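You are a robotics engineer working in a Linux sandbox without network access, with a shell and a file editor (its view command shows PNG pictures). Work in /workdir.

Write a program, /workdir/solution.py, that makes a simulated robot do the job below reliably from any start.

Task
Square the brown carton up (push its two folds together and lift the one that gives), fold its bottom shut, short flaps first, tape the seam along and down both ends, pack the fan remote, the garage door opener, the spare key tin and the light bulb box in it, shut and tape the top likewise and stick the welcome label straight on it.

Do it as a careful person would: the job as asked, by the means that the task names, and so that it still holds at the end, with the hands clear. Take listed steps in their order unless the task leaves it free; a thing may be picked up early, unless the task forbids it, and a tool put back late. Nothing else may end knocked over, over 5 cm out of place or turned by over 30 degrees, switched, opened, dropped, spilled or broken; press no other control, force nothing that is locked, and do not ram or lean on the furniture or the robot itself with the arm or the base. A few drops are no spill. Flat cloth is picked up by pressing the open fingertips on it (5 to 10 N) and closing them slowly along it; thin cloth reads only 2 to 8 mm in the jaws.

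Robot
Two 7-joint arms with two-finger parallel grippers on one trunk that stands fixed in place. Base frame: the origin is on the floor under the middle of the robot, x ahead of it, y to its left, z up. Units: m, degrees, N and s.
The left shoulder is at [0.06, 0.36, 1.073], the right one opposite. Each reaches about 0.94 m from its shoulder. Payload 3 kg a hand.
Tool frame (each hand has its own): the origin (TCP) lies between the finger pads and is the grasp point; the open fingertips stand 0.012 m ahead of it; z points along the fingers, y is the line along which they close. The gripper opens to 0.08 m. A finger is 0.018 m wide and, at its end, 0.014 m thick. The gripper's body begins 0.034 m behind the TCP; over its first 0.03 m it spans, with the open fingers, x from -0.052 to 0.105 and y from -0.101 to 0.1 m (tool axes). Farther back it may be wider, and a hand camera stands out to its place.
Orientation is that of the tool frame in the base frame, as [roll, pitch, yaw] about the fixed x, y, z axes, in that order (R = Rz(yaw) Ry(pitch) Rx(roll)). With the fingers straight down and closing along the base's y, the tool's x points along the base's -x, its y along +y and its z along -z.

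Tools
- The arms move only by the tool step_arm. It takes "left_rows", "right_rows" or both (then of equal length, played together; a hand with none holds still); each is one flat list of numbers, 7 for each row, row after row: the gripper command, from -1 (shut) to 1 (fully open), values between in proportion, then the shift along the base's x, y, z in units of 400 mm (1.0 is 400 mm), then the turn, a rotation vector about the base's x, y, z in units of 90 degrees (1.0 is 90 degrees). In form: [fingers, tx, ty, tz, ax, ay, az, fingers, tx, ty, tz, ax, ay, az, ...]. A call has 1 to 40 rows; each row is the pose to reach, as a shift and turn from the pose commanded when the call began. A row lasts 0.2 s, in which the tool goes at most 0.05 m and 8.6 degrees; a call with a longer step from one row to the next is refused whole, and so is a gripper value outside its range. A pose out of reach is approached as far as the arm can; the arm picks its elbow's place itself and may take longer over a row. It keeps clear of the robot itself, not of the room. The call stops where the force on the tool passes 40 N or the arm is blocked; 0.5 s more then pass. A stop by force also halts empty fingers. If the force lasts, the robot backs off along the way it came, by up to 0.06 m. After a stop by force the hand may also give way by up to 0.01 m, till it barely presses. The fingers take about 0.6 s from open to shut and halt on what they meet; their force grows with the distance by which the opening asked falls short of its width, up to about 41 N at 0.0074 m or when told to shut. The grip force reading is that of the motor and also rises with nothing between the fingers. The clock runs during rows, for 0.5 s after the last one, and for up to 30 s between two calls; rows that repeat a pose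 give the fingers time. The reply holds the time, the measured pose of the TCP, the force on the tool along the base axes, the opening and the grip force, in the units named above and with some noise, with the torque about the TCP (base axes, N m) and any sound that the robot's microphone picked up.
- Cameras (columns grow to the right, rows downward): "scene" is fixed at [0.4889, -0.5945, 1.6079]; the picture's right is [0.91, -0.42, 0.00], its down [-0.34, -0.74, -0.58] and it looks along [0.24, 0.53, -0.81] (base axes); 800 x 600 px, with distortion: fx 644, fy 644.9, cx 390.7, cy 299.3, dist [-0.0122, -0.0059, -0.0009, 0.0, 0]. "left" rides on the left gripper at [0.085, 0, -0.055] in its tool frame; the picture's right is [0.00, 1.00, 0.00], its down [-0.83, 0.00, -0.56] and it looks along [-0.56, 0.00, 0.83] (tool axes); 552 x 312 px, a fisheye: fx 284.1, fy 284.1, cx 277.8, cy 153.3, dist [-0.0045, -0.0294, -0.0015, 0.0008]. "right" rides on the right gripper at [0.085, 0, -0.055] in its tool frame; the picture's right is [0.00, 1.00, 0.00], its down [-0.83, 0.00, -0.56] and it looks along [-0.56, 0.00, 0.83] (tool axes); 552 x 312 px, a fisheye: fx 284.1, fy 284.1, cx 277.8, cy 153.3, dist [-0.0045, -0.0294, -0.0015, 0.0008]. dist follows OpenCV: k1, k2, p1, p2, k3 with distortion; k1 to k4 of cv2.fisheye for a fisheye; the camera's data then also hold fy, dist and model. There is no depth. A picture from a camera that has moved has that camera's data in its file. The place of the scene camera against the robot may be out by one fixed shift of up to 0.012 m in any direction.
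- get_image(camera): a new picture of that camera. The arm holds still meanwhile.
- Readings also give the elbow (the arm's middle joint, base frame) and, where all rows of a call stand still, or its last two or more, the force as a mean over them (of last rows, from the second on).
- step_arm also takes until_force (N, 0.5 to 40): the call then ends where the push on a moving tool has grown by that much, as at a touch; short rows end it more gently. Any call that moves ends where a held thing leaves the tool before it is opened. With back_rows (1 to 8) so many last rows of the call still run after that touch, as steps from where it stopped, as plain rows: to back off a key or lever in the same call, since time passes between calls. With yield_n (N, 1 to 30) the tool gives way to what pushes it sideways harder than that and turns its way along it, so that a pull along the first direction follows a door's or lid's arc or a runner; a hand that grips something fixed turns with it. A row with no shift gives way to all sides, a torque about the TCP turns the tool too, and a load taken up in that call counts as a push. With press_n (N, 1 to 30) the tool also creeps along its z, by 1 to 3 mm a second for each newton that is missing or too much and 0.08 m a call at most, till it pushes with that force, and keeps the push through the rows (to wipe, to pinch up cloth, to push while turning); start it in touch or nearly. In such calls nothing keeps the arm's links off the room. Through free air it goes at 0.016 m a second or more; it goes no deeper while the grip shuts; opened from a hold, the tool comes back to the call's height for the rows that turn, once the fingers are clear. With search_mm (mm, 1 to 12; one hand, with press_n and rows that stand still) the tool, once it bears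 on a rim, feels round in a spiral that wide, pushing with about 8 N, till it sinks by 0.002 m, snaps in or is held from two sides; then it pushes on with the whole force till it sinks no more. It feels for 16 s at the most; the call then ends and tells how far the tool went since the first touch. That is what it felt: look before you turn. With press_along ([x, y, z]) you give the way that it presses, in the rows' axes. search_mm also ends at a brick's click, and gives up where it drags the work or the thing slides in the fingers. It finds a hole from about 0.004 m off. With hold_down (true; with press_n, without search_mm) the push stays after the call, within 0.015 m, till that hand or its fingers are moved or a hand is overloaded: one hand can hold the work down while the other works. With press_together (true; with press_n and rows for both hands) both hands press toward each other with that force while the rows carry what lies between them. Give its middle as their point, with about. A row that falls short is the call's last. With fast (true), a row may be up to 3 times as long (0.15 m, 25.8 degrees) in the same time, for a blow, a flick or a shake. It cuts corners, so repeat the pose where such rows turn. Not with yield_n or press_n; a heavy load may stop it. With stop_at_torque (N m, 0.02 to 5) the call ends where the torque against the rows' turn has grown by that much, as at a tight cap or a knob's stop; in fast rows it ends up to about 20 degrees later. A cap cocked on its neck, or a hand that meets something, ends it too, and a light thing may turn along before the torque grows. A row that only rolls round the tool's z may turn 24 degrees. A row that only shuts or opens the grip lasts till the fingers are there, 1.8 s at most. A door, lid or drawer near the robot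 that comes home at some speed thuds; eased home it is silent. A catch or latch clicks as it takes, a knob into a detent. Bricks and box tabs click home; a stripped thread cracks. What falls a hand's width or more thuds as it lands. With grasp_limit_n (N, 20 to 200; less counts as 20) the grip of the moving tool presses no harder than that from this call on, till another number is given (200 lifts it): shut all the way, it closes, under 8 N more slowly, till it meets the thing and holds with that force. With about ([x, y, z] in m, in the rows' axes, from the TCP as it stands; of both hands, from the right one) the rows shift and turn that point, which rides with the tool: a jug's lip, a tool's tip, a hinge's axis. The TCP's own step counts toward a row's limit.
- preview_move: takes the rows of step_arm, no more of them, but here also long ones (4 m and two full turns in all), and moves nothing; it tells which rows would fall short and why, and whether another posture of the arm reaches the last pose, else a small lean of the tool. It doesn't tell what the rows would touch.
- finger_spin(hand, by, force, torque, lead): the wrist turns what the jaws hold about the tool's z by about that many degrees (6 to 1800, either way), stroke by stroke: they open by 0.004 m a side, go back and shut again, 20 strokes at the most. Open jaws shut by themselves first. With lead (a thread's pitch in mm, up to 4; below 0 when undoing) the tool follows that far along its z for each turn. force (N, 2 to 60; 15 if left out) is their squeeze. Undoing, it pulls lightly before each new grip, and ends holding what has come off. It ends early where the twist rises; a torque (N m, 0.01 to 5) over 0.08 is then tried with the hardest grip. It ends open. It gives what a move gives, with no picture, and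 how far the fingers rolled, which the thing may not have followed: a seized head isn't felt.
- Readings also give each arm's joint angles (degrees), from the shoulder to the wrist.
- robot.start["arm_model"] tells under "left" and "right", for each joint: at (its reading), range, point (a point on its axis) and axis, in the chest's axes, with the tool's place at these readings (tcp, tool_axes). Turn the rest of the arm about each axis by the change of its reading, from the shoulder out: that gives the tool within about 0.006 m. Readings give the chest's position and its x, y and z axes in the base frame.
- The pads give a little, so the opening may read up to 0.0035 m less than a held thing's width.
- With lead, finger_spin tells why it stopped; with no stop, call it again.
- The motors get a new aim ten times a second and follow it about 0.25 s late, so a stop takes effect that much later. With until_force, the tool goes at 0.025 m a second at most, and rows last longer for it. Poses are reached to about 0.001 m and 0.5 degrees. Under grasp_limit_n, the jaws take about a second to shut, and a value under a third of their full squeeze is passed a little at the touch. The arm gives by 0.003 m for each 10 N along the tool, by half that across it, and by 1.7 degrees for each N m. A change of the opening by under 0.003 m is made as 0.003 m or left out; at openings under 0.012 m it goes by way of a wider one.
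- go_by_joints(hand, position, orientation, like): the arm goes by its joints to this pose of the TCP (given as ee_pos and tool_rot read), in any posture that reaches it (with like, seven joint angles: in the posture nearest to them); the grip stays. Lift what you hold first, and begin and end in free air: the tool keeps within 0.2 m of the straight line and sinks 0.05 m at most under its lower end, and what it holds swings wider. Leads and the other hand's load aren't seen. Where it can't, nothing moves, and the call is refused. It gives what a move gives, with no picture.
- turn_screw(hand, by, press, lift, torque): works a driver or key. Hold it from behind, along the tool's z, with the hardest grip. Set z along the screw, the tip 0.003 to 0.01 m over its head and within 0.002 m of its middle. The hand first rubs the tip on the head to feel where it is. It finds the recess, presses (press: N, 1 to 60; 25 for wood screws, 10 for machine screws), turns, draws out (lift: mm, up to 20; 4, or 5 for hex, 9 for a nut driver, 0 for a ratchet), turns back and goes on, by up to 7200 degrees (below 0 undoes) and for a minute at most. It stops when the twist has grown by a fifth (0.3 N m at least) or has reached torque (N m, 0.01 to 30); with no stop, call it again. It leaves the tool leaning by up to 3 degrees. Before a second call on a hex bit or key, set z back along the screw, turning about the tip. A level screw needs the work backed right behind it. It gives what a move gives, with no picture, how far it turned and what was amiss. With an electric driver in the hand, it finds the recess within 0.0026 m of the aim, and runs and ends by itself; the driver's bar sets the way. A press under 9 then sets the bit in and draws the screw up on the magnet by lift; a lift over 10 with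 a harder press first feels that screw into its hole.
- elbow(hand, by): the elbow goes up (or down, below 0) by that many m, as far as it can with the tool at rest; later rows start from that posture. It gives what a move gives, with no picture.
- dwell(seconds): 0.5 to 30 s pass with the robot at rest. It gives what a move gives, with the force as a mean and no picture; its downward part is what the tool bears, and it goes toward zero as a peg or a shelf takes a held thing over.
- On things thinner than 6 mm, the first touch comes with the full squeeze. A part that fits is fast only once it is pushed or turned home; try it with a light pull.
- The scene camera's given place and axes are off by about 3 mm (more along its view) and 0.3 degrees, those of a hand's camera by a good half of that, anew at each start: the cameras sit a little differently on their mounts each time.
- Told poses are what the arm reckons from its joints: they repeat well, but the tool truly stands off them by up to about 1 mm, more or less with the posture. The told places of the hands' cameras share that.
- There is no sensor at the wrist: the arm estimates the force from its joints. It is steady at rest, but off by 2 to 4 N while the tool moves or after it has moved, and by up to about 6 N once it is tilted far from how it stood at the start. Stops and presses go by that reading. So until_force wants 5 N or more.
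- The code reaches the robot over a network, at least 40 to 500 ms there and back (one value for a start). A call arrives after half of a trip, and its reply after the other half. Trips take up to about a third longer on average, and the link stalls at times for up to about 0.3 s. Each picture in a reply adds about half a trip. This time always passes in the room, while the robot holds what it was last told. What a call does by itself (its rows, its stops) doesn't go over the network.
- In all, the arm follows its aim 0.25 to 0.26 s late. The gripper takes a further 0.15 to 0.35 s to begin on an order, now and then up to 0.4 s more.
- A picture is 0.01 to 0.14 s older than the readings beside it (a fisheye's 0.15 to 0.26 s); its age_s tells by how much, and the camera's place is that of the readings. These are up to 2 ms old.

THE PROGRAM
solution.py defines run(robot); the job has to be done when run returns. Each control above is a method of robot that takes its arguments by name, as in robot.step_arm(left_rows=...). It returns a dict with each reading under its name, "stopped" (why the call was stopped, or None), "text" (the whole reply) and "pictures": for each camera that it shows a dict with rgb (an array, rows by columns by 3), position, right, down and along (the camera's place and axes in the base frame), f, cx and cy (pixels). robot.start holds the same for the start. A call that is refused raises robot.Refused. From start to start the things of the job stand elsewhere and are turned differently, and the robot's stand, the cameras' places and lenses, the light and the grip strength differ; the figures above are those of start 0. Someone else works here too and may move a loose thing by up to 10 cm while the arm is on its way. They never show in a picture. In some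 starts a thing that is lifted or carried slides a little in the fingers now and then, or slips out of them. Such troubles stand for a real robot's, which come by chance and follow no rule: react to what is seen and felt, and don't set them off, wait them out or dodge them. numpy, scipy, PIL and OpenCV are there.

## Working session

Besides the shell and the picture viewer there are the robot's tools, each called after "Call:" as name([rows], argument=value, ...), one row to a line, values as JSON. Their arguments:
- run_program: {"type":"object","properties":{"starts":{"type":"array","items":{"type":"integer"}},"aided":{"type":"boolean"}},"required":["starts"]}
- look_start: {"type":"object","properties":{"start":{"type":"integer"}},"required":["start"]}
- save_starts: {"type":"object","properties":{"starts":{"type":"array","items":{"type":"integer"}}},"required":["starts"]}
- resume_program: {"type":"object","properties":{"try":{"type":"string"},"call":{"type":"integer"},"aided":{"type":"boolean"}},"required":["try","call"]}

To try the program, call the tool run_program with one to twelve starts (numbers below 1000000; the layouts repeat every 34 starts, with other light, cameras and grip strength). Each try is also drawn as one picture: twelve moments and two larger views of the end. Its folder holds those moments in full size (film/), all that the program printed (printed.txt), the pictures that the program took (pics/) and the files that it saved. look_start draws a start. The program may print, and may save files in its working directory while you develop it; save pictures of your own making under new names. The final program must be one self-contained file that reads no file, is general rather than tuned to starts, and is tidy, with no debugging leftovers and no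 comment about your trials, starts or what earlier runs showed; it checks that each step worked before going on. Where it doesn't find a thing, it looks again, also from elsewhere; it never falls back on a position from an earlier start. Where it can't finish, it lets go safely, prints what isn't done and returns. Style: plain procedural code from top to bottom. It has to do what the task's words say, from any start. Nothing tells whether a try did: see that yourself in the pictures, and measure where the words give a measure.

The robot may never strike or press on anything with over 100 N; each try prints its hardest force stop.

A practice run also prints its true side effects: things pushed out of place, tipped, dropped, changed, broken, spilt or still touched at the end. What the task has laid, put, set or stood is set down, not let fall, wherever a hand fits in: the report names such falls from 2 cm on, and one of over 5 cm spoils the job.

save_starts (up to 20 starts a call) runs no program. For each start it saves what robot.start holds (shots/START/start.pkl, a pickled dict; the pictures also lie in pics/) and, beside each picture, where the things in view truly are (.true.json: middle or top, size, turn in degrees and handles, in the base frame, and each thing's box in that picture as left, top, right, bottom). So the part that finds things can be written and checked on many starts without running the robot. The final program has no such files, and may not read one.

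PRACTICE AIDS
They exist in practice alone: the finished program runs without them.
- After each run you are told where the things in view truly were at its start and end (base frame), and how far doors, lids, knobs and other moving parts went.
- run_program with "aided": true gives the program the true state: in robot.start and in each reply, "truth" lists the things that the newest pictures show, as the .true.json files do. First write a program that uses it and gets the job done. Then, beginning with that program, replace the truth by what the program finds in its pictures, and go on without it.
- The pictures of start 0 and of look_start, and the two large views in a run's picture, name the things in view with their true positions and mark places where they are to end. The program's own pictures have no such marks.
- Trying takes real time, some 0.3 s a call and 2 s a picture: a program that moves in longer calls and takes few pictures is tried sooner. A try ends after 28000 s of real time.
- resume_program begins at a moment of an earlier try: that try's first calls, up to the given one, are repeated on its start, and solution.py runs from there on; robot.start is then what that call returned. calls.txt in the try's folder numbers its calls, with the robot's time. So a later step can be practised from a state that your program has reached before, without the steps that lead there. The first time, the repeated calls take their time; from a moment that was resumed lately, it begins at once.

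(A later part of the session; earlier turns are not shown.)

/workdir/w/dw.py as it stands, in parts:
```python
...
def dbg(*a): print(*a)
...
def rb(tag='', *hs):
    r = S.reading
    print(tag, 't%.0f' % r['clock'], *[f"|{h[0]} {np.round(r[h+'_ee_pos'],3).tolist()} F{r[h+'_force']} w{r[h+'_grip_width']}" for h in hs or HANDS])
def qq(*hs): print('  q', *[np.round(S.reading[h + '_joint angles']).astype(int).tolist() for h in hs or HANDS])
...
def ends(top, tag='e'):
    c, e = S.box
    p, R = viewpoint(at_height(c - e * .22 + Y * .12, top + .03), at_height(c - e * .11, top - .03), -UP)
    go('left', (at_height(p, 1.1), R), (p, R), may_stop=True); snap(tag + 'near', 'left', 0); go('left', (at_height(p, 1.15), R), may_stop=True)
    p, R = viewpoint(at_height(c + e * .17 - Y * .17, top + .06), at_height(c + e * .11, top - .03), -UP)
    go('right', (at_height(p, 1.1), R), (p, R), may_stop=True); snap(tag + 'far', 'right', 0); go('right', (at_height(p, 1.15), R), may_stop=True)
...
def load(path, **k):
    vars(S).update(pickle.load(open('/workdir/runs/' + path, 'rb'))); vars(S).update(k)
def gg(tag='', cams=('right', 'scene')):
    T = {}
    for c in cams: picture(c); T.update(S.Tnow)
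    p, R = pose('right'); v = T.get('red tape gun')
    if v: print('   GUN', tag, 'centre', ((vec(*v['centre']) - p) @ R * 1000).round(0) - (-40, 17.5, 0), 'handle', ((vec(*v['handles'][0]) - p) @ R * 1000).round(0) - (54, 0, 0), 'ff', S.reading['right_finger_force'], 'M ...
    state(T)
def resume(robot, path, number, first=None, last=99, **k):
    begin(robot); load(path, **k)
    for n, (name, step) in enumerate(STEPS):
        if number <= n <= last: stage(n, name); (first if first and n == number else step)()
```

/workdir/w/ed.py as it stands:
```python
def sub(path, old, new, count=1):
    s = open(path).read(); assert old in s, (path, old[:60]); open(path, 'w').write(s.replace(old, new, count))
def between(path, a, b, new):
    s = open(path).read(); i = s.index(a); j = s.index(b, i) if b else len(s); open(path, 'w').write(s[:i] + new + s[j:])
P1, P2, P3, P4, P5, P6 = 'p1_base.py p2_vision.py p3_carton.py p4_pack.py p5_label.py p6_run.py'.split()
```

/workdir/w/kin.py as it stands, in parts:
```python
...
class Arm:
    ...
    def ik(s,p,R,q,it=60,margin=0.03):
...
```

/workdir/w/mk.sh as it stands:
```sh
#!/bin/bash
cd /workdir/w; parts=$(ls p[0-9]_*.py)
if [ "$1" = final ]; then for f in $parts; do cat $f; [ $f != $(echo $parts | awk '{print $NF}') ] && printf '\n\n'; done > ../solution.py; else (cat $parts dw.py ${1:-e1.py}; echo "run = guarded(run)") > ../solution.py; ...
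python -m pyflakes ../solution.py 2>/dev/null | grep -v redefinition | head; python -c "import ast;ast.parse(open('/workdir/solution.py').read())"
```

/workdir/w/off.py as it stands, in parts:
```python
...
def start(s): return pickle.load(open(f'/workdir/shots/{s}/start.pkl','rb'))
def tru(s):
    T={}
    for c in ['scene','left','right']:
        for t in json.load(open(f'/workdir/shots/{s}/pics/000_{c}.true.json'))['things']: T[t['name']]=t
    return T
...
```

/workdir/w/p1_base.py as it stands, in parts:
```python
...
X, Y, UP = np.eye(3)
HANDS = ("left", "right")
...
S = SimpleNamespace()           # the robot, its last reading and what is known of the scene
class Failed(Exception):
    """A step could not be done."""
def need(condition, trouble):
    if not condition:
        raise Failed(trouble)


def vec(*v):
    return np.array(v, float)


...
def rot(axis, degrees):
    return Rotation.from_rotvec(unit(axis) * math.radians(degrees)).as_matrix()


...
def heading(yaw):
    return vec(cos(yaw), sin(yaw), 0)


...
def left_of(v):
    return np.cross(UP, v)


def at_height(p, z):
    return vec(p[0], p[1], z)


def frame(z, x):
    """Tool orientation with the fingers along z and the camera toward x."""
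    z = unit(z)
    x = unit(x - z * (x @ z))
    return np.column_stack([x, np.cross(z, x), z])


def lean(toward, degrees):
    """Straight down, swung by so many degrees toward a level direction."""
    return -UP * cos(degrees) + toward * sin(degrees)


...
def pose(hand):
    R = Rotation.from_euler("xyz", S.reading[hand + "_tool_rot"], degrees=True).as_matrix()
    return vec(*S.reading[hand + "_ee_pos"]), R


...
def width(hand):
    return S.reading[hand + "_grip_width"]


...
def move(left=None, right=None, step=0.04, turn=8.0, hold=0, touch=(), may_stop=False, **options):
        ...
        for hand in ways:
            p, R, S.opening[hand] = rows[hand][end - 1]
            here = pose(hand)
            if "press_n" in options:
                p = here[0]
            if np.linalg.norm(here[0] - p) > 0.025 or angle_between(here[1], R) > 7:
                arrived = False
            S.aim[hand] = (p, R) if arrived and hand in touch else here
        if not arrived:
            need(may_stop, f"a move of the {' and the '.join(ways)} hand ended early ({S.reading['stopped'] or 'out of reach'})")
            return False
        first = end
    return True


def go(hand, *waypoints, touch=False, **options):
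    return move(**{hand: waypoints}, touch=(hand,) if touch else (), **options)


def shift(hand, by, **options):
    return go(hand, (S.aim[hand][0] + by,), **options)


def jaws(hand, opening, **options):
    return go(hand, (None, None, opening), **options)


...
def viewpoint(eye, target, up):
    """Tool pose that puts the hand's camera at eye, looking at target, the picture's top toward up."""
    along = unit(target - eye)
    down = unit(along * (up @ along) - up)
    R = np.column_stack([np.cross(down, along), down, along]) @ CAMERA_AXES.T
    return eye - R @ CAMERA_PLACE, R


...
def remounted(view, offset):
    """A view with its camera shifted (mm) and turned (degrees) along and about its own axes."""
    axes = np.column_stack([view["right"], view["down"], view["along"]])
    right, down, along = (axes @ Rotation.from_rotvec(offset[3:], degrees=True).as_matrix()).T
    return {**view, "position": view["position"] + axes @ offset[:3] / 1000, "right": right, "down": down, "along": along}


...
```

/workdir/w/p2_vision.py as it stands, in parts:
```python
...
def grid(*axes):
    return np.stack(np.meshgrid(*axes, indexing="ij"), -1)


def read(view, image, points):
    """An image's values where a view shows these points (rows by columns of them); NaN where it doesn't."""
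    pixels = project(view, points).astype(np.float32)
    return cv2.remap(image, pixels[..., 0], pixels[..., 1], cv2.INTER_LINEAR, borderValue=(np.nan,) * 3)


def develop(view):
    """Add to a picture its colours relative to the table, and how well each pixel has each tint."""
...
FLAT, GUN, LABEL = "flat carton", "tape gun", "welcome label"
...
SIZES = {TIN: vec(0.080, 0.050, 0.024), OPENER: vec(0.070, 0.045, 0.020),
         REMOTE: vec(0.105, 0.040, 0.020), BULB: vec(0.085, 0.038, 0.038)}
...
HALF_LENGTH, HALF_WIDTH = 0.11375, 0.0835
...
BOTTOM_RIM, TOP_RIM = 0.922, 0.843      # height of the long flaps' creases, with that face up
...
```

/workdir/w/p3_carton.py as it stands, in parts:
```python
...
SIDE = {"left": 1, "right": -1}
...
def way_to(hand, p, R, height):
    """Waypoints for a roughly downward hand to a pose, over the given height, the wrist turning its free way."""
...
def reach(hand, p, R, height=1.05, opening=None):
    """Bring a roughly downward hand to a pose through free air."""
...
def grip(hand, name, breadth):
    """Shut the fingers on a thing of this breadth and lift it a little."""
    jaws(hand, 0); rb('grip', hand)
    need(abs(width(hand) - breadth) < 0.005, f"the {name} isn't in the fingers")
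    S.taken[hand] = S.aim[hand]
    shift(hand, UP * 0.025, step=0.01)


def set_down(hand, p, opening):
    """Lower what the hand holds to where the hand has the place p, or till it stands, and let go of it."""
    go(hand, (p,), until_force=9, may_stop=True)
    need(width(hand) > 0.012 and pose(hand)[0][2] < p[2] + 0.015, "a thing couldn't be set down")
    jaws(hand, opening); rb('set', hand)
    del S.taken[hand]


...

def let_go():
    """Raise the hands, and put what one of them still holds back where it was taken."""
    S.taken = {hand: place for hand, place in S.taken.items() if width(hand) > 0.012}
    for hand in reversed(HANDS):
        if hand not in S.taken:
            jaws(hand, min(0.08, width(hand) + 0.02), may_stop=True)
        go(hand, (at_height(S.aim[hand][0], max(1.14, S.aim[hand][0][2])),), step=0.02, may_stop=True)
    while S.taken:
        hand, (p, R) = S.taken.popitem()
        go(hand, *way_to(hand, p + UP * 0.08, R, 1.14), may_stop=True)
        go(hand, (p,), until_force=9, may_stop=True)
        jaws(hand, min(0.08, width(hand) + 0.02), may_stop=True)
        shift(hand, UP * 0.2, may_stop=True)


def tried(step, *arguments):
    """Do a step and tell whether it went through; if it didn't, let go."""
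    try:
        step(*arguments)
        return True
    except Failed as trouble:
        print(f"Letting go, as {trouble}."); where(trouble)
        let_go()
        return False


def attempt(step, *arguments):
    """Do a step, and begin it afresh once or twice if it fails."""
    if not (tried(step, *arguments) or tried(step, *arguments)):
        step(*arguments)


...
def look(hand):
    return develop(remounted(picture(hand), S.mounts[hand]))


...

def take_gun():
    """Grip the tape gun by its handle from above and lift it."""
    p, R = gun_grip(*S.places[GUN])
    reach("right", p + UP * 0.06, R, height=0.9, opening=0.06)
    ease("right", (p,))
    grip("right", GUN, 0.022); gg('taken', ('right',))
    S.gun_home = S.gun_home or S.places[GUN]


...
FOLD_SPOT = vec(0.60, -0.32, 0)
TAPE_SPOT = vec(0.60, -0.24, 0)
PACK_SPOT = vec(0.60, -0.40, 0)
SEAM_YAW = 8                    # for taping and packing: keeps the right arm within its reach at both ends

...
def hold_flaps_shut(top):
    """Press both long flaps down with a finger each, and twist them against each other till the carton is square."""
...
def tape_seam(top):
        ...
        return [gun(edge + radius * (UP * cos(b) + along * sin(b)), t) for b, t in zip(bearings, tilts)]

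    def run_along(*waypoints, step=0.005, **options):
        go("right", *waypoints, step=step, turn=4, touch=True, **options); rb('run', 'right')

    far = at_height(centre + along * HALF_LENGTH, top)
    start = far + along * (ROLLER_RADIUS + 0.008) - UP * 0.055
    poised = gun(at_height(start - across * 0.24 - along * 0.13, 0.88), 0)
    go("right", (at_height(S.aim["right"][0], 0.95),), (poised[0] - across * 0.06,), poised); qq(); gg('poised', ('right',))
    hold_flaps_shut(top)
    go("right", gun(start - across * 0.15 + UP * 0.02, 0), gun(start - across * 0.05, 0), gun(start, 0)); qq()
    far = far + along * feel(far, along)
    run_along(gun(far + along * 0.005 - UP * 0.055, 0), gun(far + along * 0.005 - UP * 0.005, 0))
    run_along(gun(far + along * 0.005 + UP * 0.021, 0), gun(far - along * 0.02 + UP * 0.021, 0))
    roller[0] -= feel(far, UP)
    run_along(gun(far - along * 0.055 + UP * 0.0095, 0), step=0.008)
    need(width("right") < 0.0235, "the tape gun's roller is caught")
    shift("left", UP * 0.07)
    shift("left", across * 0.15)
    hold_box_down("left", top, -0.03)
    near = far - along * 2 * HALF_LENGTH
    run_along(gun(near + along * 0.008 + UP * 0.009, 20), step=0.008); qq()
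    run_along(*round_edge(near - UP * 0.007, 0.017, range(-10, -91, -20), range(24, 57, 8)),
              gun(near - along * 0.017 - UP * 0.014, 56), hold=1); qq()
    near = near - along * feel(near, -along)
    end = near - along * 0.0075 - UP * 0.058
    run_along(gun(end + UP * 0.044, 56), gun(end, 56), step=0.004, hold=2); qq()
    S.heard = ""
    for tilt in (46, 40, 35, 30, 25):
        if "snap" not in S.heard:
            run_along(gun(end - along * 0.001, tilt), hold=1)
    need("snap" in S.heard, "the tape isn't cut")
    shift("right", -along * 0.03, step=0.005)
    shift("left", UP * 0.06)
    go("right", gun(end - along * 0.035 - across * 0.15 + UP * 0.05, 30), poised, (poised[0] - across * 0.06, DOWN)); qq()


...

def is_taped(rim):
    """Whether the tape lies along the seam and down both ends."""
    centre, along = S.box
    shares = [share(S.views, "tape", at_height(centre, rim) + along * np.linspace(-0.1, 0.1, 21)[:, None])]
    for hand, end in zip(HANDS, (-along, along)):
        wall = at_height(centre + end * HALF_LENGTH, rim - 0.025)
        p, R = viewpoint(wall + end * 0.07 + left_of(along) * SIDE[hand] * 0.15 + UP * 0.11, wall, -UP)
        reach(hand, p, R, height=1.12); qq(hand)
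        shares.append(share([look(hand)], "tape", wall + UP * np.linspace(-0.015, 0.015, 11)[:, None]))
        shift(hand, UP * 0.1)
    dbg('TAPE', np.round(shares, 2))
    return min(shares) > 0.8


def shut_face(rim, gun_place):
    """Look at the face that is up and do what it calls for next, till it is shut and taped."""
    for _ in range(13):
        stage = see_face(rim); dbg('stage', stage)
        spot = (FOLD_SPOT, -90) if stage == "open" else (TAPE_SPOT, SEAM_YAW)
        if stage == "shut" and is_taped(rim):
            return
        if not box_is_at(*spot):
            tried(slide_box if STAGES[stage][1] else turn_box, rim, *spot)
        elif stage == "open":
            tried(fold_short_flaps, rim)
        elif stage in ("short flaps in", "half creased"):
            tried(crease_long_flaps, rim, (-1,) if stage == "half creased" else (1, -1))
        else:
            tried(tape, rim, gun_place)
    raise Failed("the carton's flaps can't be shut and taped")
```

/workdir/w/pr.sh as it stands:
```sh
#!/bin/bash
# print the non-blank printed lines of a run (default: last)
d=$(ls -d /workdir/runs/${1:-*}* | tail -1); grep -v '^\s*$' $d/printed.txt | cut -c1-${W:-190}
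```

```bash
cd /workdir/w; ./pr.sh 078 | grep -vE 'locate|carton \[|pic ' | sed -n 1,75p | cut -c1-170; nproc; free -g | head -2
```

```text
===== 3 shutting and taping the bottom t285 call 0
BOX [ 0.5991 -0.2421] yaw 7.8 skew 2.7 err [-3.4 -0.4] 0.8 true skew 2.4  bbf=40.6 bw=92.4 fbf=40.5 lbf=90.7 lw=87.6 rbf=90.1
stage creased
grip t302 |r [0.62, -0.817, 0.769] F[0.0, 1.3, 1.7] w0.0218
   GUN taken centre [-1.  -1.5 14. ] handle [ -6.  -1. -16.] ff 23.8 M [-0.45, 0.11, -0.06] 
   STOP stopped in row 9 (right hand): the held thing left the tool; the commanded pose is now the measured one
Letting go, as a move of the right hand ended early (stopped in row 9 (right hand): the held thing left the tool; the commanded pose is now the measured one).
FAILED Failed('a move of the right hand ended early (stopped in row 9 (right hand): the held thing left the tool; the commanded pose is now the measured one)') ['tape:111
 t306 |l [0.42, 0.3, 1.12] F[-0.8, 0.2, 0.5] w0.08 |r [0.653, -0.653, 1.015] F[-0.4, 1.2, 0.6] w0.0
  q [20, -35, -9, 145, -6, 70, 15] [-30, 16, 3, 110, 10, 39, -34]
BOX [ 0.5988 -0.2419] yaw 7.7 skew 2.6 err [-3.7 -0.2] 0.7 true skew 2.4  bbf=40.6 bw=92.4 fbf=40.5 lbf=90.7 lw=87.6 rbf=90.1
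stage creased
grip t333 |r [0.566, -0.759, 0.77] F[0.1, 1.1, 0.9] w0.0218
   GUN taken centre [-1.  -1.5 14. ] handle [ -6.   0. -15.] ff 24.3 M [-0.38, 0.48, -0.11]  ftf=0.4
  q [20, -35, -8, 144, -5, 70, 14] [-38, 39, 13, 79, 52, 109, 54]
   GUN poised centre [-1.   0.5 13. ] handle [ -6.   1. -16.] ff 24.2 M [0.06, 0.14, -0.1]  bbf=40.6 bw=92.4 fbf=40.5 lbf=90.7 lw=87.6 rbf=90.1 rw=87.6
shut t359 |l [0.538, -0.252, 0.938] F[-1.6, -0.6, 19.9] w0.0283
  q [59, 46, -2, 74, -40, 57, -84] [-18, 44, 20, 75, 58, 86, 64]
feel -0.0011 t366 |l [0.538, -0.251, 0.938] F[-1.8, -0.3, 19.8] w0.0283 |r [0.752, -0.221, 1.052] F[5.3, -1.0, -4.2] w0.0221
run t369 |r [0.749, -0.222, 1.101] F[4.8, -0.4, -4.6] w0.0225
run t372 |r [0.723, -0.225, 1.128] F[-0.1, -1.8, -3.5] w0.0221
feel 0.0023 t376 |l [0.538, -0.251, 0.938] F[-1.5, -0.7, 19.6] w0.0283 |r [0.723, -0.225, 1.121] F[1.8, -2.5, 4.0] w0.0218
run t378 |r [0.69, -0.23, 1.121] F[4.0, -1.2, 5.6] w0.0218
held t387 |l [0.56, -0.177, 0.938] F[-5.3, -0.3, 25.2] w0.0397
  q [39, 32, 9, 102, 46, 23, -76] [-23, 26, 21, 94, 62, 89, 62]
run t393 |r [0.462, -0.261, 1.12] F[2.5, 0.4, 5.9] w0.0223
  q [39, 32, 9, 102, 46, 23, -76] [-30, -15, 15, 142, 70, 96, 27]
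run t401 |r [0.335, -0.278, 1.039] F[1.6, 0.1, -4.1] w0.0221
  q [39, 32, 9, 102, 45, 23, -76] [-33, -28, 6, 169, 69, 98, -22]
feel -0.0103 t405 |l [0.56, -0.177, 0.938] F[-4.6, -1.4, 24.3] w0.0399 |r [0.353, -0.275, 1.038] F[-2.4, -0.4, -3.9] w0.0231
run t409 |r [0.354, -0.275, 0.997] F[-2.3, -1.4, -5.6] w0.0233
  q [39, 32, 9, 102, 45, 23, -76] [-31, -16, 8, 166, 71, 92, -28]
run t411 |r [0.378, -0.272, 1.02] F[-2.1, -1.4, -3.9] w0.0233
  q [40, 28, 7, 102, 41, 28, -70] [-19, 17, 4, 98, -1, 66, -15]
   GUN put centre [-3.  -1.5 15. ] handle [ -8.  -1. -14.] ff 23.6 M [-0.34, 0.2, -0.12]  bbf=90.3 btf=0.6 bw=89.5 fbf=90.3 lbf=90.8 lw=90.5 rbf=90.6 rw=90.5
set t428 |r [0.62, -0.817, 0.77] F[-0.4, 1.6, -0.5] w0.0601
BOX [ 0.5994 -0.2417] yaw 6.2 skew -0.6 err [-1.4  0.3] 0.2 true skew -0.5  bbf=90.3 bw=89.5 fbf=90.3 lbf=90.8 lw=90.5 rbf=90.6
stage shut
  q [50, 19, 5, 113, 0, 26, -4]
  q [-15, 39, 23, 76, 5, 78, -119]
TAPE [1.  0.  0.2]
grip t461 |r [0.622, -0.817, 0.768] F[0.6, 2.0, 2.0] w0.0221
   GUN taken centre [-1.  -1.5 14. ] handle [ -6.  -1. -14.] ff 24.2 M [-0.44, 0.13, -0.13] 
  q [25, -36, -13, 145, -8, 70, 16] [-34, 37, 8, 81, 54, 109, 52]
   GUN poised centre [-2.   0.5 13. ] handle [ -7.   1. -16.] ff 24.2 M [0.0, 0.03, -0.11]  bbf=90.3 bw=89.5 fbf=90.3 lbf=90.8 ltf=0 lw=90.5 rbf=90.6 rw=90.5
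shut t486 |l [0.537, -0.249, 0.938] F[-4.7, 0.2, 19.8] w0.0283
  q [58, 42, -2, 83, -42, 45, -92] [-16, 43, 16, 76, 62, 86, 63]
feel -0.0019 t492 |l [0.537, -0.249, 0.938] F[-4.9, 0.4, 19.9] w0.0283 |r [0.753, -0.224, 1.052] F[4.0, -0.3, -3.1] w0.0221
run t495 |r [0.748, -0.226, 1.101] F[4.5, -0.8, -2.5] w0.0225
run t498 |r [0.723, -0.228, 1.127] F[1.4, -1.6, -3.5] w0.0221
feel 0.0033 t502 |l [0.537, -0.249, 0.938] F[-4.0, -0.2, 19.4] w0.0283 |r [0.722, -0.228, 1.122] F[2.6, -0.7, 4.0] w0.0218
run t504 |r [0.69, -0.231, 1.122] F[2.1, -0.4, 7.6] w0.0218
held t514 |l [0.562, -0.175, 0.938] F[-5.3, -0.6, 24.8] w0.0399
  q [38, 32, 8, 101, 45, 25, -77] [-20, 24, 16, 95, 64, 89, 61]
run t520 |r [0.461, -0.257, 1.12] F[2.0, -0.3, 7.0] w0.0223
  q [38, 32, 8, 101, 45, 25, -77] [-26, -16, 11, 144, 71, 94, 27]
run t528 |r [0.333, -0.271, 1.04] F[0.5, -0.2, -3.5] w0.0218
  q [38, 32, 8, 101, 45, 25, -77] [-28, -30, 2, 171, 70, 96, -21]
feel -0.0111 t532 |l [0.562, -0.176, 0.938] F[-5.4, -0.8, 25.9] w0.0399 |r [0.351, -0.268, 1.039] F[-3.3, -0.7, -2.1] w0.0231
run t536 |r [0.354, -0.269, 0.997] F[-0.7, -0.4, -3.9] w0.0235
  q [38, 32, 8, 101, 45, 25, -77] [-26, -17, 4, 167, 72, 91, -28]
run t538 |r [0.378, -0.267, 1.02] F[-3.2, -1.5, -2.9] w0.0235
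run t539 |r [0.393, -0.265, 1.031] F[-9.4, -2.0, 4.5] w0.0239
run t541 |r [0.408, -0.263, 1.04] F[-12.4, -1.9, 8.0] w0.025
run t543 |r [0.422, -0.262, 1.048] F[-11.4, -2.8, 11.6] w0.0258
run t544 |r [0.438, -0.26, 1.054] F[-11.7, -3.2, 15.7] w0.0267
Letting go, as the tape isn't cut.
FAILED Failed("the tape isn't cut") ['tape:1113', 'tape_seam:1104', 'need:29']
 t544 |l [0.564, -0.174, 0.938] F[-1.5, -0.6, 23.5] w0.0399 |r [0.438, -0.26, 1.054] F[-11.7, -3.2, 15.7] w0.0267
  q [38, 32, 8, 101, 45, 25, -77] [-23, -12, 8, 150, 70, 91, 15]
BOX [ 0.5988 -0.2413] yaw 6.8 skew -0.4 err [-0.7  0.8] -0.2 true skew -0.4  bbf=90.3 bw=89.6 fbf=90.3 lbf=90.9 lw=90.4 rbf=90.7
stage shut
  q [50, 20, 5, 113, -1, 26, -3]
  q [-10, 38, 16, 77, 10, 77, -122]
TAPE [1.   0.   0.07]
2
               total        used        free      shared  buff/cache   available
Mem:               3           0           3           0           0           3
```

```bash
cd /workdir/w; grep -n "def tape_seam" -A62 old_p3b.txt | head -90; ls ../runs | tail -12
```

```text
486:def tape_seam(top):
487-    """Roll the tape up the far end, along the seam and down the near end, and cut it."""
488-    centre, along = S.box
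489-    across, roller = left_of(along), ROLLER.copy()
490-
491-    def gun(place, tilt):
492-        R = frame(across, UP) @ rot(UP, -tilt)
493-        return place - R @ roller, R
494-
495-    def feel(face, outward):
496-        """Press the roller on a face and tell how far out it stands from where it was thought to be."""
497-        press("right", 8, -outward, hold=16, touch=True)
498-        p, R = pose("right")
499-        off = (p + R @ roller - face) @ outward - ROLLER_RADIUS; rb('feel %.4f' % off)
500-        need(abs(off) < 0.012, "the tape gun's roller doesn't meet the carton")
501-        return off
502-
503-    def round_edge(edge, radius, bearings, tilts):
504-        return [gun(edge + radius * (UP * cos(b) + along * sin(b)), t) for b, t in zip(bearings, tilts)]
505-
506-    def run_along(*waypoints, step=0.005, **options):
507-        go("right", *waypoints, step=step, turn=4, touch=True, **options); rb('run', 'right')
508-
509-    far = at_height(centre + along * HALF_LENGTH, top)
510-    start = far + along * (ROLLER_RADIUS + 0.008) - UP * 0.055
511-    poised = gun(at_height(start - across * 0.24 - along * 0.13, 0.88), 0)
512-    go("right", (at_height(S.aim["right"][0], 0.95),), (poised[0] - across * 0.06,), poised); qq()
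513-    hold_flaps_shut(top)
514-    go("right", gun(start - across * 0.15 + UP * 0.02, 0), gun(start - across * 0.05, 0), gun(start, 0)); qq()
515-    far = far + along * feel(far, along)
516-    run_along(gun(far + along * 0.005 - UP * 0.055, 0), gun(far + along * 0.005 - UP * 0.02, 0))
517-    run_along(*round_edge(far, 0.007, range(90, -1, -18), [0] * 6), gun(far - along * 0.012 + UP * 0.008, 0))
518-    roller[0] -= feel(far, UP)
519-    run_along(gun(far - along * 0.05 + UP * 0.009, 0), step=0.008)
520-    shift("left", UP * 0.07)
521-    shift("left", across * 0.15)
522-    hold_box_down("left", top, -0.03)
523-    near = far - along * 2 * HALF_LENGTH
524-    run_along(gun(far - along * 0.14 + UP * 0.008, 20), gun(near + along * 0.008 + UP * 0.008, 45), step=0.008); qq()
525-    run_along(*round_edge(near - UP * 0.006, 0.0155, range(-10, -91, -20), range(47, 60, 3)),
526-              gun(near - along * 0.0155 - UP * 0.014, 60), hold=1); qq()
527-    near = near - along * feel(near, -along)
528-    end = near - along * 0.0075 - UP * 0.058
529-    run_along(gun(end + UP * 0.044, 60), gun(end, 60), step=0.004, hold=2); qq()
530-    S.heard = ""
531-    for tilt in (48, 40, 35, 30, 25):
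532-        if "snap" not in S.heard:
533-            run_along(gun(end - along * 0.001, tilt), hold=1)
534-    shift("right", -along * 0.035, step=0.005)
535-    shift("left", UP * 0.06)
536-    go("right", gun(end - along * 0.04 - across * 0.15 + UP * 0.05, 30), poised, (poised[0] - across * 0.06, DOWN)); qq()
070_start30
071_start30
072_start30
073_start41
073_start53
074_start41
074_start53
075_start53
076_start41
077_start36
077_start53
078_start53
```

```bash
cd /workdir/w; cat k5.py kin.py off.py; for r in 074_start41 076_start41 077_start36; do echo "## $r"; ./pr.sh $r | grep -E '^(feel|run|TAPE|held|shut)' | cut -c1-150 | head -14; done
```

```text
import pickle,numpy as np
import math
from scipy.spatial.transform import Rotation as Rot
A=np.array
exec(open('p1_base.py').read()); exec(open('kin.py').read())
st=pickle.load(open('/workdir/shots/0/start.pkl','rb')); arm=Arm(st,'right')
ROLLER=vec(-.1825,-.0335,0)
for gt,tilt,cx,cy,yaw in [(0,60,.605,-.24,0),(16,60,.605,-.24,0),(16,55,.605,-.24,0),(16,55,.62,-.24,0),(16,55,.63,-.25,0),(16,55,.615,-.24,5),(16,52,.62,-.24,0)]:
    al=heading(yaw); ac=left_of(al); out=[]
    for top in (.924,.845):
        c=vec(cx,cy,top); q=np.radians([-15,35,8,95,80,95,55])
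        def gun(pl,t):
            R=frame(ac,UP)@rot(UP,-t); return pl-R@ROLLER,R@rot(Y,-gt)
        way=[(c+al*.134-UP*.055,0),(c+al*.11+UP*.01,0),(c+UP*.01,10),(c-al*.1+UP*.01,20),(c-al*.13+UP*.005,35),(c-al*.1295-UP*.014,tilt),(c-al*.122-UP*.058,tilt),(c-al*.16-UP*.058,30)]
        r=[]
        for pl,t in way:
            q,n=arm.ik(*gun(pl,t),q,200); r.append((int(np.degrees(q[3])),round(n*1000)))
        out.append((r[0],r[5],r[6],np.degrees(q).round().astype(int).tolist()))
    print(gt,tilt,cx,cy,yaw,*out)
def rodr(a,t):
    c,s=math.cos(t),math.sin(t); x,y,z=a; C=1-c
    return A([[c+x*x*C,x*y*C-z*s,x*z*C+y*s],[y*x*C+z*s,c+y*y*C,y*z*C-x*s],[z*x*C-y*s,z*y*C+x*s,c+z*z*C]])
class Arm:
    def __init__(s,st,h):
        m=st['arm_model'][h]; c=A(st['chest position']); s.h=h
        s.q0=np.radians(m['at']); s.lo,s.hi=np.radians(m['range']).T
        s.pt=A(m['point'])+c; s.ax=A([unit(a) for a in m['axis']]); s.tcp=A(m['tcp'])+c; s.R=A(m['tool_axes']).T
    def fk(s,q):
        R=np.eye(3); t=np.zeros(3); P=[];X=[]
        for i in range(7):
            P.append(R@s.pt[i]+t); X.append(R@s.ax[i])
            Ri=rodr(s.ax[i],q[i]-s.q0[i]); t=t+R@(s.pt[i]-Ri@s.pt[i]); R=R@Ri
        return R@s.tcp+t,R@s.R,A(P),A(X)
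    def ik(s,p,R,q,it=60,margin=0.03):
        q=q.copy()
        for _ in range(it):
            p1,R1,P,X=s.fk(q)
            e=np.r_[p-p1,0.25*Rot.from_matrix(R@R1.T).as_rotvec()]
            n=np.linalg.norm(e)
            if n<3e-4: break
            J=np.vstack([np.cross(X,p1-P).T,0.25*X.T]); w=np.ones(7)
            for _ in range(3):
                Jw=J*w; dq=Jw.T@np.linalg.solve(Jw@Jw.T+4e-4*np.eye(6),e*min(1,0.1/n))
                bad=((q<=s.lo+margin+1e-6)&(dq<0))|((q>=s.hi-margin-1e-6)&(dq>0))
                if not bad.any(): break
                w[bad]=0
            q=np.clip(q+dq*min(1,0.3/max(1e-9,abs(dq).max())),s.lo+margin,s.hi-margin)
        return q,n
import glob,json,pickle,sys,time
for f in sorted(glob.glob('/workdir/w/p[0-9]_*.py')): exec(compile(open(f).read(),f,'exec'))
np.set_printoptions(precision=4,suppress=True,linewidth=170)
def start(s): return pickle.load(open(f'/workdir/shots/{s}/start.pkl','rb'))
def tru(s):
    T={}
    for c in ['scene','left','right']:
        for t in json.load(open(f'/workdir/shots/{s}/pics/000_{c}.true.json'))['things']: T[t['name']]=t
    return T
def load(f):
    Q=pickle.load(open(f,'rb')); Q['rgb']=cv2.imdecode(Q['png'],1)[...,::-1].copy(); return Q
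def sheet(ims,cols,w,out='/workdir/w/t.png'):
    ims=[cv2.resize(i,(w,int(i.shape[0]*w/i.shape[1])),interpolation=cv2.INTER_AREA if i.shape[1]>w else cv2.INTER_LINEAR) for i in ims]
    rows=[]
    for k in range(0,len(ims),cols):
        r=ims[k:k+cols]; h=max(i.shape[0] for i in r)
        r=[np.pad(i,((0,h-i.shape[0]),(0,0),(0,0))) for i in r]; r+=[np.zeros((h,w,3),np.uint8)]*(cols-len(r)); rows.append(np.hstack(r))
    cv2.imwrite(out,np.vstack(rows))
dbg=lambda *a: None
err=lambda *a: ''
## 074_start41
shut t411 |l [0.544, -0.243, 0.938] F[-3.8, 3.1, 21.3] w0.0281
feel -0.0019 t417 |l [0.544, -0.242, 0.938] F[-1.7, 2.2, 20.0] w0.0281 |r [0.758, -0.241, 1.052] F[5.7, -0.1, -5.9] w0.0218
run t420 |r [0.756, -0.241, 1.086] F[5.4, 1.2, -6.8] w0.0222
run t423 |r [0.737, -0.241, 1.114] F[-0.8, 1.2, -3.3] w0.0218
feel -0.0042 t427 |l [0.544, -0.242, 0.938] F[-1.6, 2.1, 19.8] w0.0281 |r [0.737, -0.24, 1.114] F[0.3, -0.4, 3.2] w0.0218
run t429 |r [0.701, -0.24, 1.114] F[1.7, 1.0, 11.3] w0.0218
held t439 |l [0.575, -0.171, 0.938] F[-4.2, 2.5, 25.6] w0.04
run t448 |r [0.395, -0.241, 1.079] F[0.6, -0.1, -1.5] w0.0226
run t452 |r [0.337, -0.241, 1.025] F[-0.7, 0.0, -7.1] w0.0218
feel -0.0029 t456 |l [0.576, -0.171, 0.938] F[-4.1, 2.2, 23.6] w0.04 |r [0.346, -0.241, 1.024] F[-6.1, 1.3, -7.0] w0.0218
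run t460 |r [0.348, -0.242, 0.985] F[-5.2, 2.5, -5.3] w0.0222
run t463 |r [0.375, -0.242, 1.011] F[-3.1, 1.5, -5.2] w0.0222
run t465 |r [0.396, -0.241, 1.025] F[-5.1, 0.8, -5.0] w0.0222
## 076_start41
## 077_start36
shut t313 |l [0.54, -0.248, 0.938] F[-0.4, -1.1, 20.3] w0.0276
feel -0.0039 t320 |l [0.54, -0.248, 0.938] F[-0.9, -0.5, 20.4] w0.0276 |r [0.75, -0.218, 1.052] F[3.9, -0.6, -6.0] w0.022
run t322 |r [0.747, -0.219, 1.086] F[4.3, -2.7, -6.2] w0.0224
run t325 |r [0.73, -0.221, 1.116] F[5.3, -0.7, 1.1] w0.023
feel -0.0035 t329 |l [0.54, -0.248, 0.938] F[-0.7, -0.9, 20.2] w0.0276 |r [0.73, -0.221, 1.116] F[5.2, -1.1, 4.5] w0.023
run t330 |r [0.692, -0.226, 1.114] F[5.8, -0.6, 5.3] w0.0276
held t339 |l [0.561, -0.173, 0.893] F[-1.9, -1.0, 0.5] w0.0395
run t346 |r [0.461, -0.258, 1.108] F[-0.3, -2.6, -5.6] w0.0219
run t354 |r [0.339, -0.275, 1.034] F[-0.4, -3.0, -4.6] w0.0219
feel -0.0114 t358 |l [0.561, -0.173, 0.878] F[-2.1, -1.3, 1.0] w0.0395 |r [0.356, -0.273, 1.034] F[-1.5, -1.8, -4.5] w0.0219
run t361 |r [0.359, -0.272, 0.994] F[-0.2, -1.9, -5.2] w0.0219
run t363 |r [0.382, -0.269, 1.014] F[-0.9, -2.7, -5.7] w0.0219
run t365 |r [0.398, -0.267, 1.024] F[-1.1, -2.9, -4.5] w0.0219
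run t366 |r [0.412, -0.265, 1.031] F[0.0, -2.2, -6.6] w0.0219
```

```bash
cd /workdir/w; cat > k6.py <<'E'
import pickle,numpy as np
import math
from scipy.spatial.transform import Rotation as Rot
A=np.array
exec(open('p1_base.py').read()); exec(open('kin.py').read())
st=pickle.load(open('/workdir/shots/0/start.pkl','rb')); arm=Arm(st,'right'); L=Arm(st,'left')
ROLLER=vec(-.1825,-.0335,0)
for tilt,cx,cy,yaw in [(56,.6,-.24,8),(72,.6,-.24,8),(72,.62,-.24,8),(72,.6,-.24,15),(72,.61,-.24,15),(72,.6,-.22,20),(72,.6,-.2,25),(72,.6,-.28,12),(72,.61,-.2,20),(72,.62,-.2,15),(80,.6,-.22,20),(80,.6,-.2,25)]:
    al=heading(yaw); ac=left_of(al); out=[]
    for top in (.924,.845):
        c=vec(cx,cy,top); q=np.radians([-15,35,8,95,80,95,55])
        def gun(pl,t):
            R=frame(ac,UP)@rot(UP,-t); return pl-R@ROLLER,R@rot(Y,-16)
        way=[(c+al*.134-UP*.055,0),(c+al*.11+UP*.01,0),(c+UP*.01,10),(c-al*.1+UP*.01,20),(c-al*.13+UP*.005,35),(c-al*.1305-UP*.014,tilt),(c-al*.122-UP*.058,tilt),(c-al*.16-UP*.058,30)]
        r=[]
        for pl,t in way:
            q,n=arm.ik(*gun(pl,t),q,200); r.append((int(np.degrees(q[3])),round(n*1000)))
        # left
        l=[]; q=np.radians([60,35,10,110,-112,85,-45]); ahead=frame(al,UP)
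        for side,fold,o in ((1,0,.05),(1,72,0),(-1,0,.05),(-1,0,0),(-1,72,0)):
            b=rot(al,side*fold); q,n=L.ik(c+side*ac*.0815-al*(.097+o)+b@UP*.07,b@ahead,q,200); l.append((int(np.degrees(q[3])),round(n*1000)))
        R=frame(lean(al,35),al); q,n=L.ik(c-al*.055+UP*.012,R,np.radians([59,46,-2,74,-40,57,-84]),200); l.append((int(np.degrees(q[3])),round(n*1000)))
        out.append((r[0],r[5],r[6],'L',l[2],l[3],l[5]))
    print(tilt,cx,cy,yaw,*out)
E
python k6.py
```

```text
56 0.6 -0.24 8 ((73, 0), (168, 0), (166, 0), 'L', (63, 0), (59, 0), (79, 0)) ((73, 0), (167, 0), (163, 0), 'L', (57, 0), (52, 0), (78, 0))
72 0.6 -0.24 8 ((73, 0), (172, 0), (169, 0), 'L', (63, 0), (59, 0), (79, 0)) ((73, 0), (168, 0), (163, 0), 'L', (57, 0), (52, 0), (78, 0))
72 0.62 -0.24 8 ((65, 0), (169, 0), (166, 0), 'L', (60, 0), (55, 0), (75, 0)) ((65, 0), (165, 0), (160, 0), 'L', (54, 0), (47, 0), (74, 0))
72 0.6 -0.24 15 ((65, 0), (163, 0), (161, 0), 'L', (31, 0), (24, 1), (72, 0)) ((65, 0), (160, 0), (156, 0), 'L', (26, 7), (29, 9), (71, 0))
72 0.61 -0.24 15 ((60, 0), (162, 0), (160, 0), 'L', (24, 1), (26, 3), (70, 0)) ((60, 0), (159, 0), (155, 0), 'L', (23, 9), (19, 14), (69, 0))
72 0.6 -0.22 20 ((59, 0), (159, 0), (157, 0), 'L', (26, 7), (26, 6), (73, 0)) ((59, 0), (156, 0), (152, 0), 'L', (16, 18), (16, 17), (73, 0))
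72 0.6 -0.2 25 ((51, 0), (154, 0), (152, 0), 'L', (18, 19), (19, 13), (74, 0)) ((52, 0), (152, 0), (148, 0), 'L', (12, 28), (15, 24), (74, 0))
72 0.6 -0.28 12 ((66, 0), (163, 0), (160, 0), 'L', (17, 16), (17, 20), (61, 0)) ((67, 0), (159, 0), (155, 0), 'L', (13, 25), (13, 29), (59, 0))
72 0.61 -0.2 20 ((54, 0), (159, 0), (157, 0), 'L', (38, 0), (39, 0), (78, 0)) ((54, 0), (156, 0), (152, 0), 'L', (26, 4), (26, 3), (77, 0))
72 0.62 -0.2 15 ((56, 0), (164, 0), (161, 0), 'L', (58, 0), (55, 0), (81, 0)) ((56, 0), (160, 0), (156, 0), 'L', (51, 0), (48, 0), (80, 0))
80 0.6 -0.22 20 ((59, 0), (159, 0), (156, 0), 'L', (26, 7), (26, 6), (73, 0)) ((59, 0), (155, 0), (150, 0), 'L', (16, 18), (16, 17), (73, 0))
80 0.6 -0.2 25 ((51, 0), (154, 0), (152, 0), 'L', (18, 19), (19, 13), (74, 0)) ((52, 0), (151, 0), (147, 0), 'L', (12, 28), (15, 24), (74, 0))
```

```bash
cd /workdir/w; cat > k7.py <<'E'
exec(open('off.py').read())
for s in range(34):
    T=tru(s); o=[]
    for n,t in T.items():
        if n in SIZES or n==LABEL:
            c=vec(*t['centre']); 
            if c[1]<-0.02: o.append((n[:5],round(c[0],2),round(c[1],3)))
    oth=[(n[:14],np.round(t.get('centre',t.get('top')),2).tolist(),t.get('size')) for n,t in T.items() if n not in SIZES and n!=LABEL and 'carton' not in n and 'gun' not in n]
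    print(s,o,oth if s<3 else [x[:2] for x in oth if 'feed' not in x[0]][:2])
E
python k7.py | cut -c1-330; python -c "
import cv2,numpy as np
ims=[cv2.imread(f'/workdir/shots/{s}/pics/000_scene.png') for s in (19,2)]
cv2.imwrite('t.png',np.hstack(ims))"
```

```text
0 [] []
1 [] [('globe bulb', [0.53, 0.44, 0.77], [0.031, 0.031, 0.049])]
2 [('fan r', np.float64(0.52), np.float64(-0.069))] [('label feeder', [0.7, -0.02, 0.78], [0.12, 0.118, 0.075])]
3 [('fan r', np.float64(0.51), np.float64(-0.037)), ('spare', np.float64(0.81), np.float64(-0.154)), ('light', np.float64(0.68), np.float64(-0.033))] []
4 [] [('globe bulb', [0.63, 0.49, 0.77]), ('finial nut', [0.63, 0.53, 0.77])]
5 [('spare', np.float64(0.66), np.float64(-0.041))] [('globe bulb', [0.53, 0.39, 0.77])]
6 [('fan r', np.float64(0.56), np.float64(-0.053)), ('spare', np.float64(0.69), np.float64(-0.038))] [('globe bulb', [0.53, 0.39, 0.77])]
7 [] [('globe bulb', [0.58, 0.49, 0.77])]
8 [] []
9 [('fan r', np.float64(0.51), np.float64(-0.064)), ('spare', np.float64(0.66), np.float64(-0.022))] []
10 [('spare', np.float64(0.73), np.float64(-0.044))] [('globe bulb', [0.63, 0.39, 0.77]), ('finial nut', [0.63, 0.43, 0.77])]
11 [] [('globe bulb', [0.63, 0.49, 0.77])]
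12 [('spare', np.float64(0.65), np.float64(-0.039))] []
13 [] []
14 [] [('globe bulb', [0.63, 0.44, 0.77]), ('finial nut', [0.63, 0.48, 0.77])]
15 [('spare', np.float64(0.88), np.float64(-0.036))] []
16 [] []
17 [('fan r', np.float64(0.61), np.float64(-0.073)), ('spare', np.float64(0.72), np.float64(-0.08)), ('welco', np.float64(0.88), np.float64(-0.076))] [('globe bulb', [0.63, 0.34, 0.77]), ('finial nut', [0.63, 0.38, 0.77])]
18 [] [('globe bulb', [0.53, 0.44, 0.77]), ('finial nut', [0.53, 0.48, 0.77])]
19 [] [('globe bulb', [0.53, 0.44, 0.77]), ('finial nut', [0.53, 0.48, 0.77])]
20 [] []
21 [] []
22 [] [('globe bulb', [0.53, 0.49, 0.77]), ('finial nut', [0.53, 0.53, 0.77])]
23 [('fan r', np.float64(0.58), np.float64(-0.03)), ('light', np.float64(0.86), np.float64(-0.076))] []
24 [('spare', np.float64(0.65), np.float64(-0.057))] [('globe bulb', [0.53, 0.39, 0.77])]
25 [] [('globe bulb', [0.58, 0.44, 0.77])]
26 [] [('globe bulb', [0.53, 0.49, 0.77])]
27 [] [('globe bulb', [0.53, 0.49, 0.77])]
28 [('fan r', np.float64(0.58), np.float64(-0.08))] [('globe bulb', [0.58, 0.34, 0.77]), ('finial nut', [0.58, 0.38, 0.77])]
29 [] [('globe bulb', [0.63, 0.49, 0.77]), ('finial nut', [0.63, 0.53, 0.77])]
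30 [] []
31 [] []
32 [] [('globe bulb', [0.58, 0.49, 0.77])]
33 [] [('globe bulb', [0.58, 0.49, 0.77])]
```

View /workdir/w/t.png

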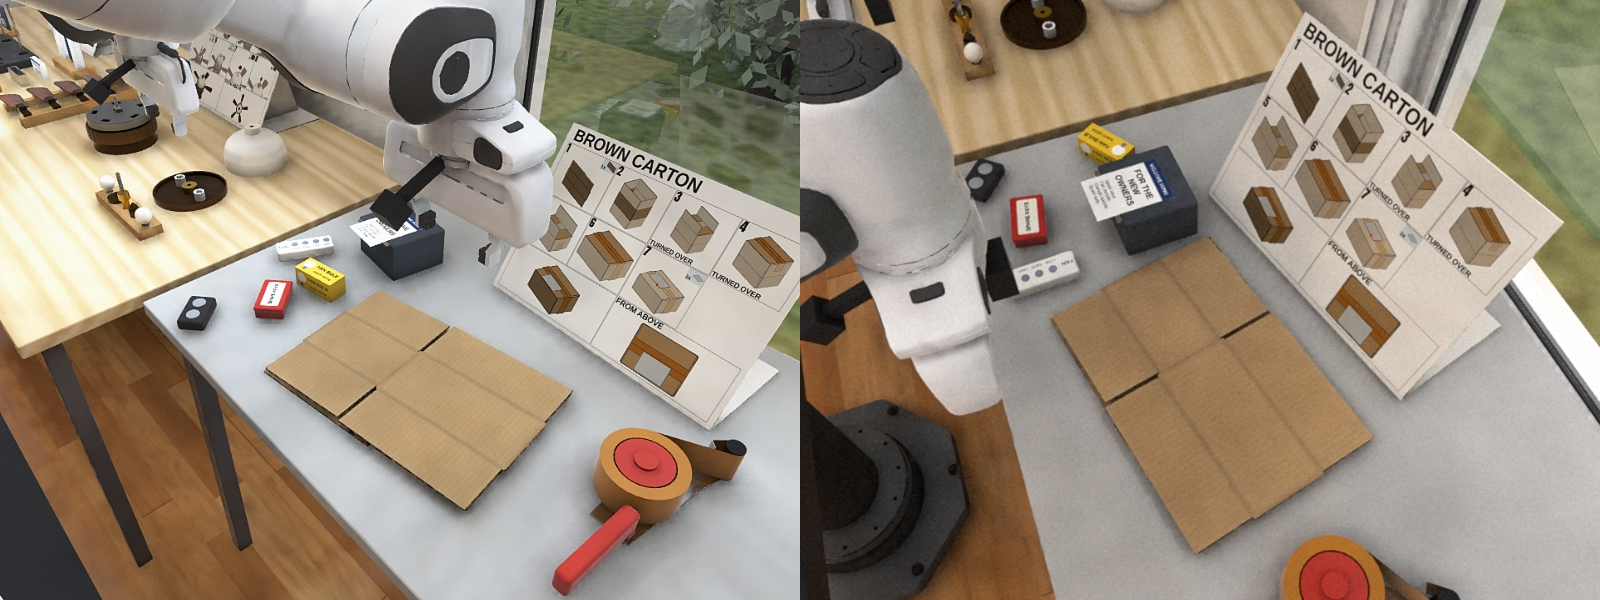

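```bash
cd /workdir/w; cat > s7.py <<'E'
exec(open('off.py').read())
st=pickle.load(open('/workdir/runs/077_start53/state3.pkl','rb'))
for f,end in (('v014_left',-1),('v015_right',1),('v021_left',-1),('v022_right',1)):
    Q=load(f'/workdir/runs/078_start53/{f}.pkl'); v=develop(remounted(Q,st['mounts'][Q['cam']]))
    c,al=vec(.5994,-.2417,0),heading(6.2)
    wall=at_height(c+al*end*HALF_LENGTH,.922-.025)
    pts=wall+grid(np.arange(-.07,.071,.01),np.arange(-.015,.016,.003))@np.array([left_of(al),UP])
    col=np.log(read(v,v['colour'],pts)).mean(1)
    print(f,'r-g',(col[:,0]-col[:,1]).round(2),'\n    g-b',(col[:,1]-col[:,2]).round(2),'\n    g',col[:,1].round(1))
E
python s7.py
```

```text
v014_left r-g [0.15 0.27 0.27 0.27 0.27 0.27 0.26 0.26 0.27 0.27 0.27 0.27 0.27 0.26 0.27] 
    g-b [0.18 0.37 0.37 0.37 0.37 0.37 0.37 0.37 0.37 0.37 0.37 0.38 0.37 0.38 0.36] 
    g [-0.4 -0.6 -0.6 -0.6 -0.6 -0.6 -0.6 -0.6 -0.6 -0.7 -0.7 -0.7 -0.7 -0.8 -0.8]
v015_right r-g [0.22 0.22 0.22 0.21 0.21 0.32 0.35 0.36 0.34 0.34 0.23 0.2  0.2  0.2  0.2 ] 
    g-b [0.32 0.32 0.32 0.33 0.33 0.45 0.47 0.47 0.44 0.45 0.34 0.32 0.31 0.3  0.3 ] 
    g [-0.5 -0.5 -0.5 -0.5 -0.5 -0.6 -0.6 -0.6 -0.6 -0.6 -0.5 -0.6 -0.5 -0.5 -0.5]
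v021_left r-g [0.19 0.27 0.27 0.27 0.27 0.27 0.27 0.26 0.27 0.27 0.27 0.27 0.27 0.26 0.26] 
    g-b [0.23 0.37 0.37 0.37 0.36 0.36 0.37 0.36 0.37 0.37 0.37 0.38 0.37 0.37 0.37] 
    g [-0.5 -0.6 -0.6 -0.6 -0.6 -0.6 -0.6 -0.6 -0.6 -0.7 -0.7 -0.7 -0.8 -0.8 -0.8]
v022_right r-g [0.21 0.21 0.21 0.21 0.21 0.3  0.34 0.34 0.33 0.33 0.22 0.2  0.2  0.2  0.19] 
    g-b [0.33 0.33 0.33 0.32 0.33 0.4  0.42 0.45 0.4  0.44 0.33 0.32 0.31 0.31 0.28] 
    g [-0.5 -0.5 -0.5 -0.5 -0.5 -0.6 -0.6 -0.6 -0.6 -0.6 -0.6 -0.6 -0.6 -0.6 -0.6]
```

```bash
cd /workdir/w; python - <<'E'
from ed import *
sub(P1,'''        if not arrived:
            need(may_stop''','''        for hand in [hand for hand in S.taken if width(hand) < 0.012]:
            raise Failed(f"the {S.taken.pop(hand)[0]} has slipped out of the fingers")
        if not arrived:
            need(may_stop''')
sub(P3,'S.taken[hand] = S.aim[hand]','S.taken[hand] = name, *S.aim[hand]')
sub(P3,'''    need(width(hand) > 0.012 and pose(hand)[0][2] < p[2] + 0.015, "a thing couldn't be set down")
    jaws(hand, opening); rb('set', hand)
    del S.taken[hand]
''','''    need(pose(hand)[0][2] < p[2] + 0.015, f"the {S.taken[hand][0]} can't be set down")
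    del S.taken[hand]
    jaws(hand, opening); rb('set', hand)
''')
between(P3,'def let_go():','def tried(','''def let_go():
    """Raise the hands, and put what one of them still holds back where it was taken."""
    held, S.taken = S.taken, {}
    for hand in reversed(HANDS):
        if hand not in held:
            jaws(hand, min(0.08, width(hand) + 0.02), may_stop=True)
        go(hand, (at_height(S.aim[hand][0], max(1.14, S.aim[hand][0][2])),), step=0.02, may_stop=True)
    for hand, (_, p, R) in held.items():
        go(hand, *way_to(hand, p + UP * 0.08, R, 1.14), may_stop=True)
        go(hand, (p,), until_force=9, may_stop=True)
        jaws(hand, min(0.08, width(hand) + 0.02), may_stop=True)
        shift(hand, UP * 0.2, may_stop=True)


''')
sub(P3,'TAPE_SPOT = vec(0.60, -0.24, 0)','TAPE_SPOT = vec(0.618, -0.24, 0)')
sub(P3,'SEAM_YAW = 8 ','SEAM_YAW = 9 ')
sub(P3,"""; qq(); gg('poised', ('right',))
    hold_flaps_shut(top)
""","""; qq(); gg('poised', ('right',))
""")
sub(P3,'''range(24, 57, 8)),
              gun(near - along * 0.017 - UP * 0.014, 56), hold=1); qq()''','''range(28, 73, 11)),
              gun(near - along * 0.017 - UP * 0.014, 72), hold=1); qq()''')
sub(P3,"gun(end + UP * 0.044, 56), gun(end, 56)","gun(end + UP * 0.044, 72), gun(end, 72)")
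sub(P3,'''    for tilt in (46, 40, 35, 30, 25):''','''    for tilt in (56, 48, 43, 38, 33):''')
sub(P3,'''    take_gun()
    tape_seam''','''    hold_flaps_shut(rim + 0.002)
    take_gun()
    tape_seam''')
between(P3,'def is_taped','def shut_face','''def is_taped(rim):
    """Whether the tape lies along the seam and down both ends."""
    centre, along = S.box

    def covered(view, line):
        """How much of a line is browner than the card to its sides."""
        colour = read(view, view["colour"], line[:, None] + left_of(along) * vec(-0.045, -0.01, 0.01, 0.045)[:, None])
        brown = np.log(colour[..., 0] / colour[..., 2])
        return (brown[:, 1:3].max(1) > brown[:, ::3].mean(1) + 0.1).mean()

    shares = [max(covered(view, at_height(centre, rim) + along * np.linspace(-0.1, 0.1, 21)[:, None]) for view in S.views)]
    for hand, end in zip(HANDS, (-along, along)):
        wall = at_height(centre + end * HALF_LENGTH, rim - 0.025)
        reach(hand, *viewpoint(wall + end * 0.07 + left_of(along) * SIDE[hand] * 0.15 + UP * 0.11, wall, -UP), height=1.12); qq(hand)
        shares.append(covered(look(hand), wall + UP * np.linspace(-0.015, 0.015, 11)[:, None]))
        shift(hand, UP * 0.1)
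    dbg('TAPE', np.round(shares, 2))
    return min(shares) > 0.7


''')
E
cat > e1.py <<'E'
def run(robot):
    resume(robot, '077_start53/state3.pkl', 3, lambda: (shut_face(BOTTOM_RIM, S.parking), attempt(tip_on_end), attempt(tip_upright)), box=(TAPE_SPOT, heading(8)), last=4)
E
sed -i 's/for _ in range(13):/for _ in range(9):/' p3_carton.py; ./mk.sh
```

```text
(no output)
```

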